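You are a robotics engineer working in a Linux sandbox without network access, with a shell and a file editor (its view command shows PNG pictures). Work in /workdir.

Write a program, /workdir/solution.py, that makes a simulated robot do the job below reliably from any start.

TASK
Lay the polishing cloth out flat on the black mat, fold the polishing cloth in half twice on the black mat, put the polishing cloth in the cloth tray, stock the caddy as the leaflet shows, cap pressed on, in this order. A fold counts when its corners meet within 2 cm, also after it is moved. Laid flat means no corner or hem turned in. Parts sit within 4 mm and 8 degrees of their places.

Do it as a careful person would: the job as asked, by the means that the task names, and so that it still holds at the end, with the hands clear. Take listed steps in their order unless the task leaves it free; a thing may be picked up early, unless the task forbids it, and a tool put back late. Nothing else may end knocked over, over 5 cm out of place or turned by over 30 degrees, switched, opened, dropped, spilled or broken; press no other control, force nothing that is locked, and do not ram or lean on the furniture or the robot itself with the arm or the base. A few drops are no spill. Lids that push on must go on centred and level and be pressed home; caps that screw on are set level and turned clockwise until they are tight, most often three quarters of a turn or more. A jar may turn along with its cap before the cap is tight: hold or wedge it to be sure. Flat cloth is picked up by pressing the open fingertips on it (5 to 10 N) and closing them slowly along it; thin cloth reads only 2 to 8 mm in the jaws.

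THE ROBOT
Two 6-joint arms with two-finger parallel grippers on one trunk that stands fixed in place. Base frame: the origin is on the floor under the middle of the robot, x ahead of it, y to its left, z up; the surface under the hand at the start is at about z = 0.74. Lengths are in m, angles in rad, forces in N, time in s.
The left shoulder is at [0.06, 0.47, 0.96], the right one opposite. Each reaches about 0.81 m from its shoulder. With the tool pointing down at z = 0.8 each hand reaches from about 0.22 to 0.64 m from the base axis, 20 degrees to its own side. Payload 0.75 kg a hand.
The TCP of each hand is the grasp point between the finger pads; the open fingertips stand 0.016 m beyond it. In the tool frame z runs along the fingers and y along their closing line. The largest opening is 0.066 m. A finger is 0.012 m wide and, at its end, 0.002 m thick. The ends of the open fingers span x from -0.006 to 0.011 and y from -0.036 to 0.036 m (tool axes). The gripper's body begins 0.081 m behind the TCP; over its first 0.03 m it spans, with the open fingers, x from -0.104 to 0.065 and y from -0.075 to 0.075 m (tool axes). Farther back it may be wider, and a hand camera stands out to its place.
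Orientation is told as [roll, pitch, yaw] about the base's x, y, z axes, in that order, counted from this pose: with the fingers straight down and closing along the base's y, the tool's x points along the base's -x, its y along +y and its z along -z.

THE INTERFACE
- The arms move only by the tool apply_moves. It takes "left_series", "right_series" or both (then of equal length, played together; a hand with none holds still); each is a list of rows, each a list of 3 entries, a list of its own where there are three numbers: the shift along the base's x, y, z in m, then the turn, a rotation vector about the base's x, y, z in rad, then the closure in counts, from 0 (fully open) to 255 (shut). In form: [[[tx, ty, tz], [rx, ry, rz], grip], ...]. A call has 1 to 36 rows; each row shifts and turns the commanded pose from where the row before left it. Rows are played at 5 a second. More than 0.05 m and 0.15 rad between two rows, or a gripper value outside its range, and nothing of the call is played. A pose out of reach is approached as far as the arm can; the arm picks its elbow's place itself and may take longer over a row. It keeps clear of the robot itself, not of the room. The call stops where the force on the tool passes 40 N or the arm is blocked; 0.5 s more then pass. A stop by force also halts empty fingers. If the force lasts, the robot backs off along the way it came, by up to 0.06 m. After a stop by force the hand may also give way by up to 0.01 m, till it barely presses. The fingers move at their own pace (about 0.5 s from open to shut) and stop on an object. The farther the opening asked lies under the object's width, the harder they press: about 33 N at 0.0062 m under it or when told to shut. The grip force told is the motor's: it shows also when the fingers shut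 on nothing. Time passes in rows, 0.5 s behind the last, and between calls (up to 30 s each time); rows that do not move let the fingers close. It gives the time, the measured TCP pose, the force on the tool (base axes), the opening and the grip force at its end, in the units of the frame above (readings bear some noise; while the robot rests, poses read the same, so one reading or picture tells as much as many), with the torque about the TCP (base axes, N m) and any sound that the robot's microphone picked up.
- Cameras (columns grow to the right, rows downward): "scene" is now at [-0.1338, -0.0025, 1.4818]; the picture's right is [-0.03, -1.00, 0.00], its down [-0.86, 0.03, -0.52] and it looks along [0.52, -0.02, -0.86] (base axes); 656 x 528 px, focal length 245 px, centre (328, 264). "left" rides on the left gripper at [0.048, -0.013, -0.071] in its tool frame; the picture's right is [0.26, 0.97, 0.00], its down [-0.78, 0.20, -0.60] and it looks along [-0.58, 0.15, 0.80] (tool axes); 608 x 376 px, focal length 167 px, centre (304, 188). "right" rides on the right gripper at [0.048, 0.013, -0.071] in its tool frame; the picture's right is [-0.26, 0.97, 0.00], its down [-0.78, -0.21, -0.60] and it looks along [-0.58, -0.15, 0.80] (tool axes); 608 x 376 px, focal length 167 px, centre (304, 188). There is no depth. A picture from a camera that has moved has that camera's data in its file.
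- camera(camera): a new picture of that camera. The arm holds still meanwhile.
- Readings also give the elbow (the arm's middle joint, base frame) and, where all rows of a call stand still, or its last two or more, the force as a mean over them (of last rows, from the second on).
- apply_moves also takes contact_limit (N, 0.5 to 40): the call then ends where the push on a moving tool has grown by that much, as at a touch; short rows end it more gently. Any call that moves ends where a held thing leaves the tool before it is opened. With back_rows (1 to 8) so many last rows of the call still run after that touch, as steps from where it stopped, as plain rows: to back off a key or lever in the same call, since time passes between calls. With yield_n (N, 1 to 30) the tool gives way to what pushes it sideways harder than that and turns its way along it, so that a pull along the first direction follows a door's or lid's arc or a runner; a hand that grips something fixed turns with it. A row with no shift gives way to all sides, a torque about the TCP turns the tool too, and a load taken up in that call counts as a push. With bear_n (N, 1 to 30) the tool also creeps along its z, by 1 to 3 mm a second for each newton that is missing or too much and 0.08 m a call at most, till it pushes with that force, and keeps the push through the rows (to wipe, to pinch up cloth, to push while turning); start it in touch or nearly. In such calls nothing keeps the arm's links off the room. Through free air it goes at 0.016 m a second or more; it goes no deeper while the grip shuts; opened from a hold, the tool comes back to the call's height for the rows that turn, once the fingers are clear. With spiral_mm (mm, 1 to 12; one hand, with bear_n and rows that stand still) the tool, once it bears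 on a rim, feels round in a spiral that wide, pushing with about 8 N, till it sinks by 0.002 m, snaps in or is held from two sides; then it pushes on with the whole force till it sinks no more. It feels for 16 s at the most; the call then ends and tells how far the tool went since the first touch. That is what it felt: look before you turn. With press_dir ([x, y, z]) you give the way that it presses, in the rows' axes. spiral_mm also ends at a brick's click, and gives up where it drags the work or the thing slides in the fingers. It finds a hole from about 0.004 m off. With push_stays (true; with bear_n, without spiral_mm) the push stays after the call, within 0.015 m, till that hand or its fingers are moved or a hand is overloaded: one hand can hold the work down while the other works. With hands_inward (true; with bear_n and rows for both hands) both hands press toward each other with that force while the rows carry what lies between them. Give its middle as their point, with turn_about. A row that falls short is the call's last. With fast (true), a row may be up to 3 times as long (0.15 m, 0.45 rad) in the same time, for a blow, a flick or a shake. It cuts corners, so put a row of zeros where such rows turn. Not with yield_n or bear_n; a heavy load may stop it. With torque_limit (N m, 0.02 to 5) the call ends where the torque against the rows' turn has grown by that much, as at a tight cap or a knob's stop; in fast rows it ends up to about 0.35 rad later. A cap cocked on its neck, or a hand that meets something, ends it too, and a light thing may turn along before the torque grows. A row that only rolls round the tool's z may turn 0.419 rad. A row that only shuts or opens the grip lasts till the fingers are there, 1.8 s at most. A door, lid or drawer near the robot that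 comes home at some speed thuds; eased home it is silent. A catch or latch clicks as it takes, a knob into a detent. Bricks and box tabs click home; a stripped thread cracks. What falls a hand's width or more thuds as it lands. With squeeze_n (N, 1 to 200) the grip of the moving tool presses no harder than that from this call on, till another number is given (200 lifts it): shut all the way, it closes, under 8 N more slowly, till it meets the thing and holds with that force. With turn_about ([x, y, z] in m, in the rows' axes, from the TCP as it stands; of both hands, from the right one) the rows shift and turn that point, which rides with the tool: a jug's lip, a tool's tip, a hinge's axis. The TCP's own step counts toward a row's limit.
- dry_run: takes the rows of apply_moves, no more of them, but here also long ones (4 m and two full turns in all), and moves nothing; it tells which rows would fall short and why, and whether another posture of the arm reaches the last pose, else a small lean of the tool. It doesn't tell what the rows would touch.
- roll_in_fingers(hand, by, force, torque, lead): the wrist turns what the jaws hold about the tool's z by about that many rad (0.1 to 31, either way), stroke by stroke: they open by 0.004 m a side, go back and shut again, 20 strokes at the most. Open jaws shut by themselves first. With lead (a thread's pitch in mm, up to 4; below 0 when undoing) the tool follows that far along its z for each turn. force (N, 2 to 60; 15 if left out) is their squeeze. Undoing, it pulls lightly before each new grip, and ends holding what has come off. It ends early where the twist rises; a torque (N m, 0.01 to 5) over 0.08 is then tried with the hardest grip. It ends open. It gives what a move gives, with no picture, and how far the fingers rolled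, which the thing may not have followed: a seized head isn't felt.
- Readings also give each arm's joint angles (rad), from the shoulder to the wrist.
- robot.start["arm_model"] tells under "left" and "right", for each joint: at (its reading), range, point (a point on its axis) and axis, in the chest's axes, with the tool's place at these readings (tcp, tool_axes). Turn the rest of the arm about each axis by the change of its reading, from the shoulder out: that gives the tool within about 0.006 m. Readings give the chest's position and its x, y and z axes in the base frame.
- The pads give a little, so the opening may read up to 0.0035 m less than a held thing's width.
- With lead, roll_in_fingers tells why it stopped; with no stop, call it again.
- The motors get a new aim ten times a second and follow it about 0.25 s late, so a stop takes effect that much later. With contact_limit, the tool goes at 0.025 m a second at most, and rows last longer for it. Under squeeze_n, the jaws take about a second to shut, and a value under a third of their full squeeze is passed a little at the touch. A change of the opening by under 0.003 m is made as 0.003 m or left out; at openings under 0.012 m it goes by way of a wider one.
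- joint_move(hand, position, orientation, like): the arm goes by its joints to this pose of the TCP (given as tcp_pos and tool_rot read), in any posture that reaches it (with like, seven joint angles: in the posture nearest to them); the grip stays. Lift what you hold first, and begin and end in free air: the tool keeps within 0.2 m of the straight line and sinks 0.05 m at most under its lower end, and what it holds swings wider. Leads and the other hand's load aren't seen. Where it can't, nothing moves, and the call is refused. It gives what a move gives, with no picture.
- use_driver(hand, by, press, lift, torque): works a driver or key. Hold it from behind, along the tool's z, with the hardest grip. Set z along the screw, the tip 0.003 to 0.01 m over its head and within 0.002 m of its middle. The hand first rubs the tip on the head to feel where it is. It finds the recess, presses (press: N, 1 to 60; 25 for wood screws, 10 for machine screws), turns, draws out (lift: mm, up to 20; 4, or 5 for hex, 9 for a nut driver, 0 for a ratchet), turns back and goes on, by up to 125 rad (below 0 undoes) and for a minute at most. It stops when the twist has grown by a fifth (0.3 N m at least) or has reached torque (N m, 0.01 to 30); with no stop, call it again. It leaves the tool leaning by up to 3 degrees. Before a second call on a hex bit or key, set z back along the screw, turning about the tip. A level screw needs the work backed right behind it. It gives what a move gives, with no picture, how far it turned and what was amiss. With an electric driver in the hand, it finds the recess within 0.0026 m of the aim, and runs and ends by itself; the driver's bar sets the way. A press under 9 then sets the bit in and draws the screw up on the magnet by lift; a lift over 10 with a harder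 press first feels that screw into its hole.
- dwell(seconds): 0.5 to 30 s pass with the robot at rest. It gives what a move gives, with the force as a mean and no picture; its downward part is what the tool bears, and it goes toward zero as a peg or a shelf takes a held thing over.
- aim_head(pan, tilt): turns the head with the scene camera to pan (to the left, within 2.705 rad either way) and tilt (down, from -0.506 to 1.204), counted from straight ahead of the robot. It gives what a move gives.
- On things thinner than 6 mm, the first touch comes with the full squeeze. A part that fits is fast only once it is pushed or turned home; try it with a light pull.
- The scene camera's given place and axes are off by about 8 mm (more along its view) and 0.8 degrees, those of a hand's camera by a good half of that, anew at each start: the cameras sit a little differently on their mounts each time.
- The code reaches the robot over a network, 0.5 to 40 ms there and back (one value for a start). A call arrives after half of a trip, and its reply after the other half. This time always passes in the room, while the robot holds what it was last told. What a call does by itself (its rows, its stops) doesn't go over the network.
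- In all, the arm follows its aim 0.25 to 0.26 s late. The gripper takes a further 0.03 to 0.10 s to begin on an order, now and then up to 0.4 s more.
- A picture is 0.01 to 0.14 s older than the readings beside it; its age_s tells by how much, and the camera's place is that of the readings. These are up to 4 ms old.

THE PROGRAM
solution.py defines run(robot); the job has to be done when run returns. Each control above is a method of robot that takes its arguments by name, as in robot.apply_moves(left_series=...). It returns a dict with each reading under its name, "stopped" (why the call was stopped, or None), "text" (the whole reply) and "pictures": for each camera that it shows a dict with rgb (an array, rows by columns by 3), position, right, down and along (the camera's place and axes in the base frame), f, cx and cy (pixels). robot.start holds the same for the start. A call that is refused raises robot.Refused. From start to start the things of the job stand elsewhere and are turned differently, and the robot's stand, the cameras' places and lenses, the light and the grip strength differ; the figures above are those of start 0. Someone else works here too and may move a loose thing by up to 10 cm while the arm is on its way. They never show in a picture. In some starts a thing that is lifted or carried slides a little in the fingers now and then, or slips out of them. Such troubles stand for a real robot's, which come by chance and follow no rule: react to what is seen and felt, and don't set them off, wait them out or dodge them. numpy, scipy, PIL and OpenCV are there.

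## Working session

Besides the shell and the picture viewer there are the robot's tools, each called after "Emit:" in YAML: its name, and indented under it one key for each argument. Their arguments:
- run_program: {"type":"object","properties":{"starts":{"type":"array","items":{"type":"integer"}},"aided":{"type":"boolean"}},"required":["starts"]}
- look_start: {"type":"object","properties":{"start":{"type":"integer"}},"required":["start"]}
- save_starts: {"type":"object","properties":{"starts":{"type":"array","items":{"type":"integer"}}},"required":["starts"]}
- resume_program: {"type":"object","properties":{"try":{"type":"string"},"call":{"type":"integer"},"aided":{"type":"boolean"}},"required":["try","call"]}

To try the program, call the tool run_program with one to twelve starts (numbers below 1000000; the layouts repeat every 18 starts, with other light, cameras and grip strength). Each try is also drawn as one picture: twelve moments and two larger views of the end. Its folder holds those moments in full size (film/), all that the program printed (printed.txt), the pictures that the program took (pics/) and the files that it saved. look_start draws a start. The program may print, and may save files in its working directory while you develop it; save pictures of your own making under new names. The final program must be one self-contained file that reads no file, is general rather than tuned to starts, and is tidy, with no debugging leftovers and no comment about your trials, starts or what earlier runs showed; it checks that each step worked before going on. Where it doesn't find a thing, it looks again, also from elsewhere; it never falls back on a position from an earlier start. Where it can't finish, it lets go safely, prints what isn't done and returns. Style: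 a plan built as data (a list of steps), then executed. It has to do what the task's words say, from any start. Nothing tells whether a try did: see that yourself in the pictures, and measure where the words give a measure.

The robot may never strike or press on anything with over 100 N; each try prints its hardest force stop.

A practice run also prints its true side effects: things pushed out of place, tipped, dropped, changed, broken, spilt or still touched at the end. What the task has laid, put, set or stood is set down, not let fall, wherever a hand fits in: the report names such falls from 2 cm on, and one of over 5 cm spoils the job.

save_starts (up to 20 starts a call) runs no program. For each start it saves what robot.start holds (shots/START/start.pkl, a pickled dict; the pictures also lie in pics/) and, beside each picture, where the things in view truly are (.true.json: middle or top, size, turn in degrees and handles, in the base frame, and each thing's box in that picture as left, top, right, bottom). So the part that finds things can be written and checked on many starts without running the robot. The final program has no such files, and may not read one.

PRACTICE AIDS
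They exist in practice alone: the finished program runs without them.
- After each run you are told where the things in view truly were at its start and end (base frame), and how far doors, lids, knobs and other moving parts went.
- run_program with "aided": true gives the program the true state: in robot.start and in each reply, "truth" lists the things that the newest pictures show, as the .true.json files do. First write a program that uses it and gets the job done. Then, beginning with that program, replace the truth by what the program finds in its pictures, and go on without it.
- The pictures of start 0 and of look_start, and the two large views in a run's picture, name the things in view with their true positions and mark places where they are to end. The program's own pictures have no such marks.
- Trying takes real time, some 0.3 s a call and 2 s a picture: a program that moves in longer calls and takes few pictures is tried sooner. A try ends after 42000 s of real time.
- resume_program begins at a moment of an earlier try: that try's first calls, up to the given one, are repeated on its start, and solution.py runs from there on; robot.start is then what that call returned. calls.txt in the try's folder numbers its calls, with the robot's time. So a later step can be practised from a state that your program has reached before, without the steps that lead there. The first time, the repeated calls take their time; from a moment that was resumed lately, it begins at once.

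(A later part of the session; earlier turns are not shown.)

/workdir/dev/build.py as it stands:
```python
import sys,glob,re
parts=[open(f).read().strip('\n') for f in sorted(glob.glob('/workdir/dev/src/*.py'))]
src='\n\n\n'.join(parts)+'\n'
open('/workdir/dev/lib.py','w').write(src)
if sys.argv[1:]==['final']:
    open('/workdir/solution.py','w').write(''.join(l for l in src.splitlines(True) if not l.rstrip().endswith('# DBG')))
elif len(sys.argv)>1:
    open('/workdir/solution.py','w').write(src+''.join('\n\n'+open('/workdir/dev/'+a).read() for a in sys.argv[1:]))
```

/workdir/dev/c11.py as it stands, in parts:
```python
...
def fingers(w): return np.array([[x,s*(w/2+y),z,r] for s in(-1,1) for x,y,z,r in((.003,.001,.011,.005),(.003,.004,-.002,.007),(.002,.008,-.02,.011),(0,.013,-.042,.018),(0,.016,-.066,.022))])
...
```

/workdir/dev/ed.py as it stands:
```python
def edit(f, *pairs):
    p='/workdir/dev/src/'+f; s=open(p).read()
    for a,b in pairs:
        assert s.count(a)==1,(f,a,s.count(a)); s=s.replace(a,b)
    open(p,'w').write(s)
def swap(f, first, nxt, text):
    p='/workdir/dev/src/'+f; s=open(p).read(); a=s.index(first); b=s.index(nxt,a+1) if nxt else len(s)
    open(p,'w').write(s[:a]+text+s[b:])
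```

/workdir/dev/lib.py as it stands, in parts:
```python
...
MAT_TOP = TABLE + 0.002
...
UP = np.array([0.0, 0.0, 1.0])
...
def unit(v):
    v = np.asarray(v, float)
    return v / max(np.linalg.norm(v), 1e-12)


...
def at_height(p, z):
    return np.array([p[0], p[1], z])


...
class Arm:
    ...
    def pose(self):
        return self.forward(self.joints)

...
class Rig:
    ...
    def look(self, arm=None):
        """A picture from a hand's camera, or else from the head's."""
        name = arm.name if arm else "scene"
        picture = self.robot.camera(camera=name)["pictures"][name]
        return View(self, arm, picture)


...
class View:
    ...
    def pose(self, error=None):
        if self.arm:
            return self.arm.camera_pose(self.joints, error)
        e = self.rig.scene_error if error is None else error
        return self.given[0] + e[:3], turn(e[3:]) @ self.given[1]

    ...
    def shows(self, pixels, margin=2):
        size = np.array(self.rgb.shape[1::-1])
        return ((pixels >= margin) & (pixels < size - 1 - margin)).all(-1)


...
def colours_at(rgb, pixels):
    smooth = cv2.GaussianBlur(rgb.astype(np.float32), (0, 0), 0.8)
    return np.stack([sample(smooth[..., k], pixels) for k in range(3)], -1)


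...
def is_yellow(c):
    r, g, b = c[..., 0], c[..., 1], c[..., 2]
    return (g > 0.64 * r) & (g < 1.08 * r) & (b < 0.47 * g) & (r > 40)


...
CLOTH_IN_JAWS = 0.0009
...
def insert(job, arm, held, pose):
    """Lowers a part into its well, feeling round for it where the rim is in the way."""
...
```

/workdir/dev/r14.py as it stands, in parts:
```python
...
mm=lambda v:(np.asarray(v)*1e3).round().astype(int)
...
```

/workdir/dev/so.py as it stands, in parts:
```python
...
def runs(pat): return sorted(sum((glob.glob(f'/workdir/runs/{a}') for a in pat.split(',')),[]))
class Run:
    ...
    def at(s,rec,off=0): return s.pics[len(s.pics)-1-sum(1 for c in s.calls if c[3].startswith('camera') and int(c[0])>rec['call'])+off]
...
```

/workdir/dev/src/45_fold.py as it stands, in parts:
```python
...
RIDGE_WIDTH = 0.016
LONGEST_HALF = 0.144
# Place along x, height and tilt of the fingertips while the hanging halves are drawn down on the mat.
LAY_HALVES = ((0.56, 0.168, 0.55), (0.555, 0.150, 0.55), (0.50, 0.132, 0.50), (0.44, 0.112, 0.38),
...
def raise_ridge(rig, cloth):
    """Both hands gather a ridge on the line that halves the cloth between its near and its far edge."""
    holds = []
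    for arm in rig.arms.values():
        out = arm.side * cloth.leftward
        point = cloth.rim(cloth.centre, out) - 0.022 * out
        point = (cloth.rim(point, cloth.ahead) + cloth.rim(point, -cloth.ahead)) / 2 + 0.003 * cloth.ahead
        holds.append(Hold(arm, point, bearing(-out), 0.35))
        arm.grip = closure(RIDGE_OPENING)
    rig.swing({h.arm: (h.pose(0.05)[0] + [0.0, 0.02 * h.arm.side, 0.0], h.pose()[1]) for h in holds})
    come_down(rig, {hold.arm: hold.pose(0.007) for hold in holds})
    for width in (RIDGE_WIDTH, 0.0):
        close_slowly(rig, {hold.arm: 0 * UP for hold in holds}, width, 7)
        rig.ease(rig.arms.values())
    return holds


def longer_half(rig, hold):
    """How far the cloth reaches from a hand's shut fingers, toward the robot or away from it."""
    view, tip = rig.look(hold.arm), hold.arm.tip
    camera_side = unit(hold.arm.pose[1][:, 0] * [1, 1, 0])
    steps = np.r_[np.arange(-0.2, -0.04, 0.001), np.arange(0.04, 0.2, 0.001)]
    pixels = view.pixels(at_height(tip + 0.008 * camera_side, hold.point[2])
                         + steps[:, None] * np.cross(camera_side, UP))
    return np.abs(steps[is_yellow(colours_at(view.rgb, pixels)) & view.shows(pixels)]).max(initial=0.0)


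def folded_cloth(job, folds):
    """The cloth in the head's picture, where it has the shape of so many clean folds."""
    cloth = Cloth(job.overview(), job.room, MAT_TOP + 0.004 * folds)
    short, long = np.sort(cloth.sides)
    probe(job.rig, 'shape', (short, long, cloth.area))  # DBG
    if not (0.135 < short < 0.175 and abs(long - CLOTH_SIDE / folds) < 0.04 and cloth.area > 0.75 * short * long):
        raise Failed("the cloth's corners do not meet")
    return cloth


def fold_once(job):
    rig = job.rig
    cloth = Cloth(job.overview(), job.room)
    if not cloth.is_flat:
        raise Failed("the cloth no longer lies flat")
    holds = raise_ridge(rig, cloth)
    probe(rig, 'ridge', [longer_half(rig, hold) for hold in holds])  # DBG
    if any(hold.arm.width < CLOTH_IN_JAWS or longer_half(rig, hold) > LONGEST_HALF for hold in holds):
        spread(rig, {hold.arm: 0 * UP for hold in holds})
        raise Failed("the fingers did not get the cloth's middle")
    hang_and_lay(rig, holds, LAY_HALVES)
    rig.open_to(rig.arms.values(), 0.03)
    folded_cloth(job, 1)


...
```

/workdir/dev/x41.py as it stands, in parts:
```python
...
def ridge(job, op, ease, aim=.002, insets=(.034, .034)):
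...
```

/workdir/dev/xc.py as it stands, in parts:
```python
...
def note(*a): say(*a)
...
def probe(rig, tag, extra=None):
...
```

View /workdir/v/a.png

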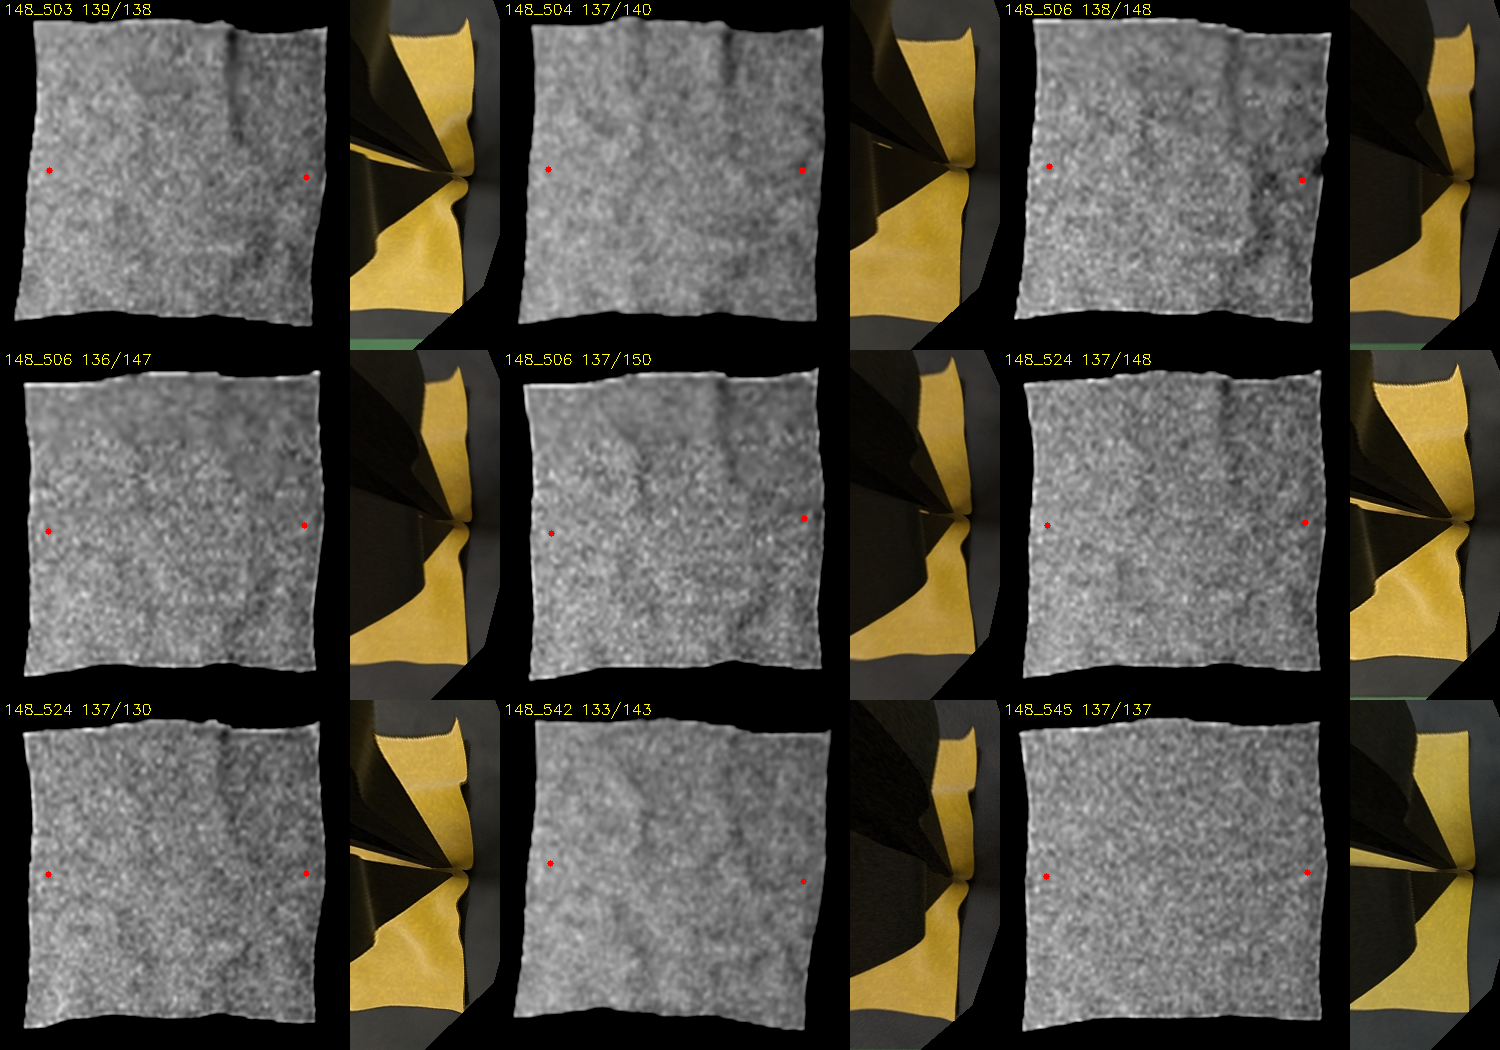

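```bash
cd /workdir; python3 - <<'E'
import sys; sys.path.insert(0,'/workdir/dev')
from ed import *
swap('45_fold.py','def longer_half','def folded_cloth','''def halves_at(rig, hold):
    """How far the cloth reaches from a hand's shut fingers to either side of the ridge."""
    view, tip = rig.look(hold.arm), at_height(hold.arm.tip, hold.point[2])
    out, steps, halves = unit(hold.arm.pose[1][:, 0] * [1, 1, 0]), np.arange(0.095, 0.2, 0.001), []
    for way in (-1, 1):
        pixels = view.pixels(tip + np.arange(-0.012, 0.018, 0.001)[:, None, None] * out
                             + way * steps[:, None] * np.cross(out, UP))
        reaches = (steps * (is_yellow(colours_at(view.rgb, pixels)) & view.shows(pixels))).max(1)
        halves.append(np.median(reaches[reaches > 0]) if reaches.any() else 0.0)
    return halves


''')
edit('45_fold.py',("[longer_half(rig, hold) for hold in holds]","[halves_at(rig, hold) for hold in holds]"))
E
python3 dev/build.py; python3 - <<'E'
import sys; sys.path.insert(0,'/workdir/dev')
from so import *
from types import SimpleNamespace as NS
for r in runs('125*,129*,148*'):
    R=Run(r); flat=None
    for rec in R.res:
        if rec.get('stage')=='flat' and rec['tag']=='end': flat=rec['c']
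        if rec.get('tag')=='ridge':
            o=R.name+' L%d'%(int(R.name[4:])%18)
            for i,(h,a,b) in enumerate((('L',0,3),('R',1,2))):
                al=unit(flat[b]-flat[a]); c=rec['c']
                o+='   %s aim %+3.0f true %+3.0f'%(h,(rec[h]-(flat[a]+flat[b])/2)@al*1e3,(2*rec[h]-c[a]-c[b])@al*1e3)
                if R.pics and r.split('/')[-1][:3]=='148':
                    v=R.view(R.at(rec,i-1)); hv=halves_at(NS(look=lambda a:v),NS(arm=v.arm,point=[0,0,MAT_TOP+.001]))[::1-2*i]; o+=' seen %3.0f %3.0f %+3.0f'%(hv[0]*1e3,hv[1]*1e3,(hv[0]-hv[1])*1e3)
            print(o)
E
```

```text
125_456 L6   L aim  +5 true +10   R aim  -2 true  -2
125_457 L7   L aim  +5 true +10   R aim  +7 true  +1
125_458 L8   L aim  +6 true +10   R aim  +6 true  -1
125_459 L9   L aim  +2 true +11   R aim  +3 true  -1
125_460 L10   L aim  +7 true  +9   R aim  +7 true  +2
125_461 L11   L aim  +4 true +11   R aim  +1 true  -4
125_462 L12   L aim  +7 true  +9   R aim  -0 true  -4
125_463 L13   L aim  +5 true  +8   R aim  +5 true  -1
125_464 L14   L aim  +4 true  +9   R aim  +1 true  -1
125_465 L15   L aim  +4 true +11   R aim  +6 true  -1
125_466 L16   L aim  +5 true +10   R aim  +2 true  +1
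125_469 L1   L aim  +2 true +10   R aim  +2 true  +0
129_468 L0   L aim  +4 true +10   R aim  +5 true  +3
129_470 L2   L aim  +3 true  +9   R aim  +6 true  +1
129_471 L3   L aim  +2 true +10   R aim  +2 true  -3
129_472 L4   L aim  +7 true +10   R aim  +0 true  -4
129_473 L5   L aim +10 true +11   R aim  +4 true  +3
129_485 L17   L aim  +8 true  +9   R aim  +7 true  +5
129_486 L0   L aim  +6 true  +4   R aim  +3 true +34
129_486 L0   L aim  +2 true +11   R aim  +3 true  +3
129_488 L2   L aim  +4 true +10   R aim  +2 true  +2
129_488 L2   L aim  +0 true +12   R aim  +6 true  +4
129_491 L5   L aim  +3 true +12   R aim  +2 true  +1
148_503 L17   L aim  +3 true +13 seen 138 130  +8   R aim  +4 true  -2 seen 132 131  +1
148_504 L0   L aim  +7 true  +8 seen 136 132  +5   R aim  +8 true +28 seen 146 124 +23
148_506 L2   L aim  +5 true +10 seen 138 129  +9   R aim  +0 true  +0 seen 134 138  -4
148_506 L2   L aim  -1 true  +7 seen 137 128  +9   R aim  -1 true  -2 seen 134 139  -5
148_506 L2   L aim  +1 true +11 seen 139 128 +11   R aim  +5 true  -6 seen 131 140  -9
148_509 L5   L aim  +3 true +13 seen 137 132  +5   R aim  +1 true  -6 seen 135 136  -1
148_521 L17   L aim  +5 true  +8 seen 138 130  +8   R aim  +8 true  +0 seen 138 132  +6
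148_522 L0   L aim  +7 true +12 seen 138 131  +7   R aim  +6 true  +3 seen 138 132  +6
148_524 L2   L aim  +6 true +11 seen 137 130  +7   R aim  +4 true  -1 seen 133 134  -1
148_524 L2   L aim  +8 true +11 seen 136 130  +6   R aim  +4 true  +2 seen 132 131  +1
148_527 L5   L aim  +4 true  +9 seen 137 131  +6   R aim  +3 true  +2 seen 135 114 +21
148_539 L17   L aim  +3 true +10 seen 137 124 +13   R aim  +3 true  -1 seen 126 137 -11
148_539 L17   L aim  +6 true +11 seen 139 125 +14   R aim  +7 true  +3 seen 133 133  +0
148_539 L17   L aim  +6 true +10 seen 138 121 +17   R aim  +6 true  +4 seen 129 133  -5
148_540 L0   L aim  +2 true +11 seen 139 128 +11   R aim  +2 true  +0 seen 134 136  -2
148_542 L2   L aim  +9 true  +5 seen 133 125  +8   R aim  +2 true  +1 seen 134 135  -1
148_545 L5   L aim  +6 true  +9 seen 138 131  +7   R aim  +1 true  +4 seen 135 127  +9
```

```bash
cd /workdir; python3 - <<'E'
import sys; sys.path.insert(0,'/workdir/dev')
from ed import *
edit('45_fold.py',("/ 2 + 0.003 * cloth.ahead","/ 2 + 0.001 * cloth.ahead"),("LONGEST_HALF = 0.144\n","LONGEST_HALF = 0.151\n"),
('''def halves_at(rig, hold):
    """How far the cloth reaches from a hand's shut fingers to either side of the ridge."""''','''def holds_middle(rig, hold):
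    """Whether the cloth reaches equally far to both sides of a hand's shut fingers."""'''),
("    return halves\n","    note(*mm(halves))  # DBG\n    return hold.arm.width > CLOTH_IN_JAWS and max(halves) + np.ptp(halves) / 2 < LONGEST_HALF\n"),
("probe(rig, 'ridge', [halves_at(rig, hold) for hold in holds])","probe(rig, 'ridge')"),
("if any(hold.arm.width < CLOTH_IN_JAWS or longer_half(rig, hold) > LONGEST_HALF for hold in holds):","if not all(holds_middle(rig, hold) for hold in holds):"))
from so import *
for r in runs('125*,129*,148*'):
    R=Run(r); print(R.name,' '.join('%s %.0f/%.0f'%(rec['stage'],rec['extra'][0]*1e3,rec['extra'][1]*1e3) for rec in R.res if rec.get('tag')=='shape'))
E
cat dev/r14.py dev/tv.py
```

```text
125_456 f1 153/314 turn 153/314 turn 159/311 f2 150/156 tray 150/156 tray 160/162
125_457 f1 152/309 turn 151/310 turn 159/317 f2 146/154 tray 146/154 tray 158/162
125_458 f1 153/312 turn 154/312 turn 158/316 f2 154/160 tray 153/159 tray 159/161
125_459 f1 152/311 turn 152/311 turn 158/315 f2 153/154 tray 153/154 tray 154/162
125_460 f1 152/313 turn 152/313 turn 159/317 f2 153/159 tray 153/160 tray 157/159
125_461 f1 154/310 turn 154/311 turn 157/311 f2 152/159 tray 151/159 tray 160/163
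125_462 f1 159/313 turn 159/312 turn 160/314 f2 148/158 tray 148/158 tray 159/160
125_463 f1 151/313 turn 151/313 turn 158/317 f2 150/167 tray 149/167
125_464 f1 155/312 turn 155/312 turn 159/316 f2 151/156 tray 151/156 tray 158/163
125_465 f1 154/311 turn 154/312 turn 160/314 f2 146/157 tray 146/157 tray 158/159
125_466 f1 150/309 turn 150/310 turn 158/311 f2 143/156 tray 144/155 tray 159/162
125_469 f1 152/308 turn 152/308 turn 158/316 f2 159/159 tray 158/160 tray 155/166
129_467 
129_468 f1 151/306 turn 150/306 turn 156/308 f2 156/158 tray 156/157 tray 154/165
129_470 f1 152/307 turn 152/306 turn 157/314 f2 154/157 tray 153/157 tray 157/161
129_471 f1 152/309 turn 152/309 turn 158/312 f2 147/153 tray 147/153 tray 156/160
129_472 f1 149/311 turn 149/311 turn 158/312 f2 148/157 tray 148/157 tray 154/162
129_473 f1 153/312 turn 153/312 turn 158/308 f2 148/153 tray 150/153 tray 159/163
129_485 f1 150/310 turn 150/309 turn 157/313 f2 144/158 tray 144/158 tray 155/165
129_486 f1 155/309 turn 155/309 turn 157/310 f2 149/156 tray 149/156 tray 157/158
129_488 f1 156/310 turn 156/310 turn 159/310 f2 147/156 tray 146/156 tray 156/163
129_491 f1 153/307 turn 153/309 turn 158/308 f2 154/154 tray 153/154 tray 157/159
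148_503 f1 153/311 turn 154/311 turn 157/310 f2 152/155 tray 152/155 tray 157/162
148_504 f1 164/322 turn 164/322 turn 165/326 f2 155/166 tray 156/166 tray 168/170
148_506 
148_509 f1 154/314 turn 152/314 turn 160/317 f2 144/157 tray 143/157 tray 154/164
148_521 f1 158/305 turn 156/305 turn 158/313 f2 154/166 tray 156/164 tray 157/166
148_522 f1 151/308 turn 153/307 turn 157/308 f2 153/155 tray 153/155 tray 158/162
148_524 f1 152/309 turn 152/309 turn 158/312 f2 153/155 tray 153/155 tray 161/173
148_527 f1 153/309 turn 153/309 turn 160/312 f2 155/158 tray 155/157 tray 158/167
148_539 f1 154/310 turn 154/311 turn 156/307 f2 156/157 tray 155/157 tray 157/159
148_540 f1 152/308 turn 152/308 turn 157/306 f2 152/170 tray 152/170 tray 163/174
148_542 f1 152/311 turn 152/312 turn 158/314 f2 151/157 tray 150/156 tray 158/162
148_545 f1 152/310 turn 152/310 turn 160/312 f2 147/158 tray 145/159 tray 154/165
import sys,glob,pickle,numpy as np
mm=lambda v:(np.asarray(v)*1e3).round().astype(int)
for d in sorted(glob.glob('runs/'+sys.argv[1])):
    try: R=pickle.load(open(d+'/res.pkl','rb'))
    except Exception: continue
    g=lambda tag,st=None:[r for r in R if r['tag']==tag and (st is None or r['stage']==st)]
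    if not g('end','f2'): continue
    b,l,s,h,sm,e=g('before')[-1],g('lifted')[-1],g('spine')[-1],g('held')[-1],g('smooth')[-1],g('end','f2')[-1]
    # order: c[[1,2,3,0]] = L1..L4
    f=lambda v:'%4d%4d'%tuple(mm(v)[:2])
    c=lambda r:r['c'][[1,2,3,0]]
    print(d[-3:],'near-est',f(b['extra'][0]-c(b)[2]),f(b['extra'][0]-c(b)[3]),'|far-est',f(s['extra'][3]-c(s)[0]),f(s['extra'][3]-c(s)[1]),'|grip',f(c(s)[2]-s['L']),f(c(s)[3]-s['L']),'|held',f(c(h)[2]-h['L']),f(c(h)[3]-h['L']),'|L-L1',f(h['L']-c(h)[0]),'|L1mv',f(c(e)[0]-c(s)[0]),'|rel',f(c(e)[2]-c(h)[2]),f(c(e)[3]-c(h)[3]),'|end',f(c(e)[2]-c(e)[0]),f(c(e)[3]-c(e)[0]))
# tv.py RUN stage[,stage] cols half [tag]: top views centred on the cloth at the recorded stage ends
import sys,glob,json,os,cv2,pickle,numpy as np
run,stages,cols,half=sys.argv[1],sys.argv[2].split(','),int(sys.argv[3]),float(sys.argv[4]); ims=[]; N=1900//cols
for st in stages:
  for r in sorted(glob.glob(f'/workdir/runs/{run}')):
    if not os.path.exists(r+'/res.pkl'): continue
    rec=[x for x in pickle.load(open(r+'/res.pkl','rb')) if x['stage']==st.split(':')[0] and x['tag']==(st+':end').split(':')[1]]
    if not rec: continue
    calls=[l.split() for l in open(r+'/calls.txt') if l.split() and l.split()[0].isdigit()]
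    pics=sorted(glob.glob(r+'/pics/*.png'),key=lambda f:int(os.path.basename(f).split('_')[0]))
    n=sum(1 for c in calls if c[3].startswith('camera') and int(c[0])>rec[-1]['call']); f=pics[len(pics)-1-n]
    j=json.load(open(f[:-4]+'.json')); im=cv2.imread(f)
    def top(c,half,N):
        X,Y=np.meshgrid(np.linspace(c[0]+half,c[0]-half,N),np.linspace(c[1]+half,c[1]-half,N),indexing='ij'); P=np.dstack([X,Y,X*0+.747])-j['position']
        c3=P@np.array([j['right'],j['down'],j['along']]).T
        return cv2.remap(im,(c3[...,:2]/c3[...,2:]*j['f']+[j['cx']-.5,j['cy']-.5]).astype(np.float32),None,cv2.INTER_CUBIC),X,Y
    o,X,Y=top(rec[-1]['c'].mean(0),.25,100); o=o.astype(float); m=(o[...,1]>.64*o[...,2])&(o[...,1]<1.08*o[...,2])&(o[...,0]<.47*o[...,1])&(o[...,2]>60)
    o=top((np.median(X[m]),np.median(Y[m])),half,N)[0]; cv2.putText(o,r[-3:]+' '+st,(4,14),0,.45,(0,0,255),2); ims.append(o)
while len(ims)%cols: ims.append(ims[0]*0)
cv2.imwrite('/workdir/v/a.png',np.vstack([np.hstack(ims[i:i+cols]) for i in range(0,len(ims),cols)]))
```

```bash
cd /workdir && ls && wc -l dev/src/*.py
```

```text
dev
pics
runs
shots
solution.py
start0
v
    84 dev/src/00_base.py
   333 dev/src/10_arm.py
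   206 dev/src/20_calib.py
   108 dev/src/25_survey.py
   145 dev/src/30_see.py
   302 dev/src/40_cloth.py
   354 dev/src/45_fold.py
   266 dev/src/50_things.py
   133 dev/src/55_plan.py
   316 dev/src/60_stock.py
    83 dev/src/65_caddy.py
    70 dev/src/70_run.py
  2400 total
```

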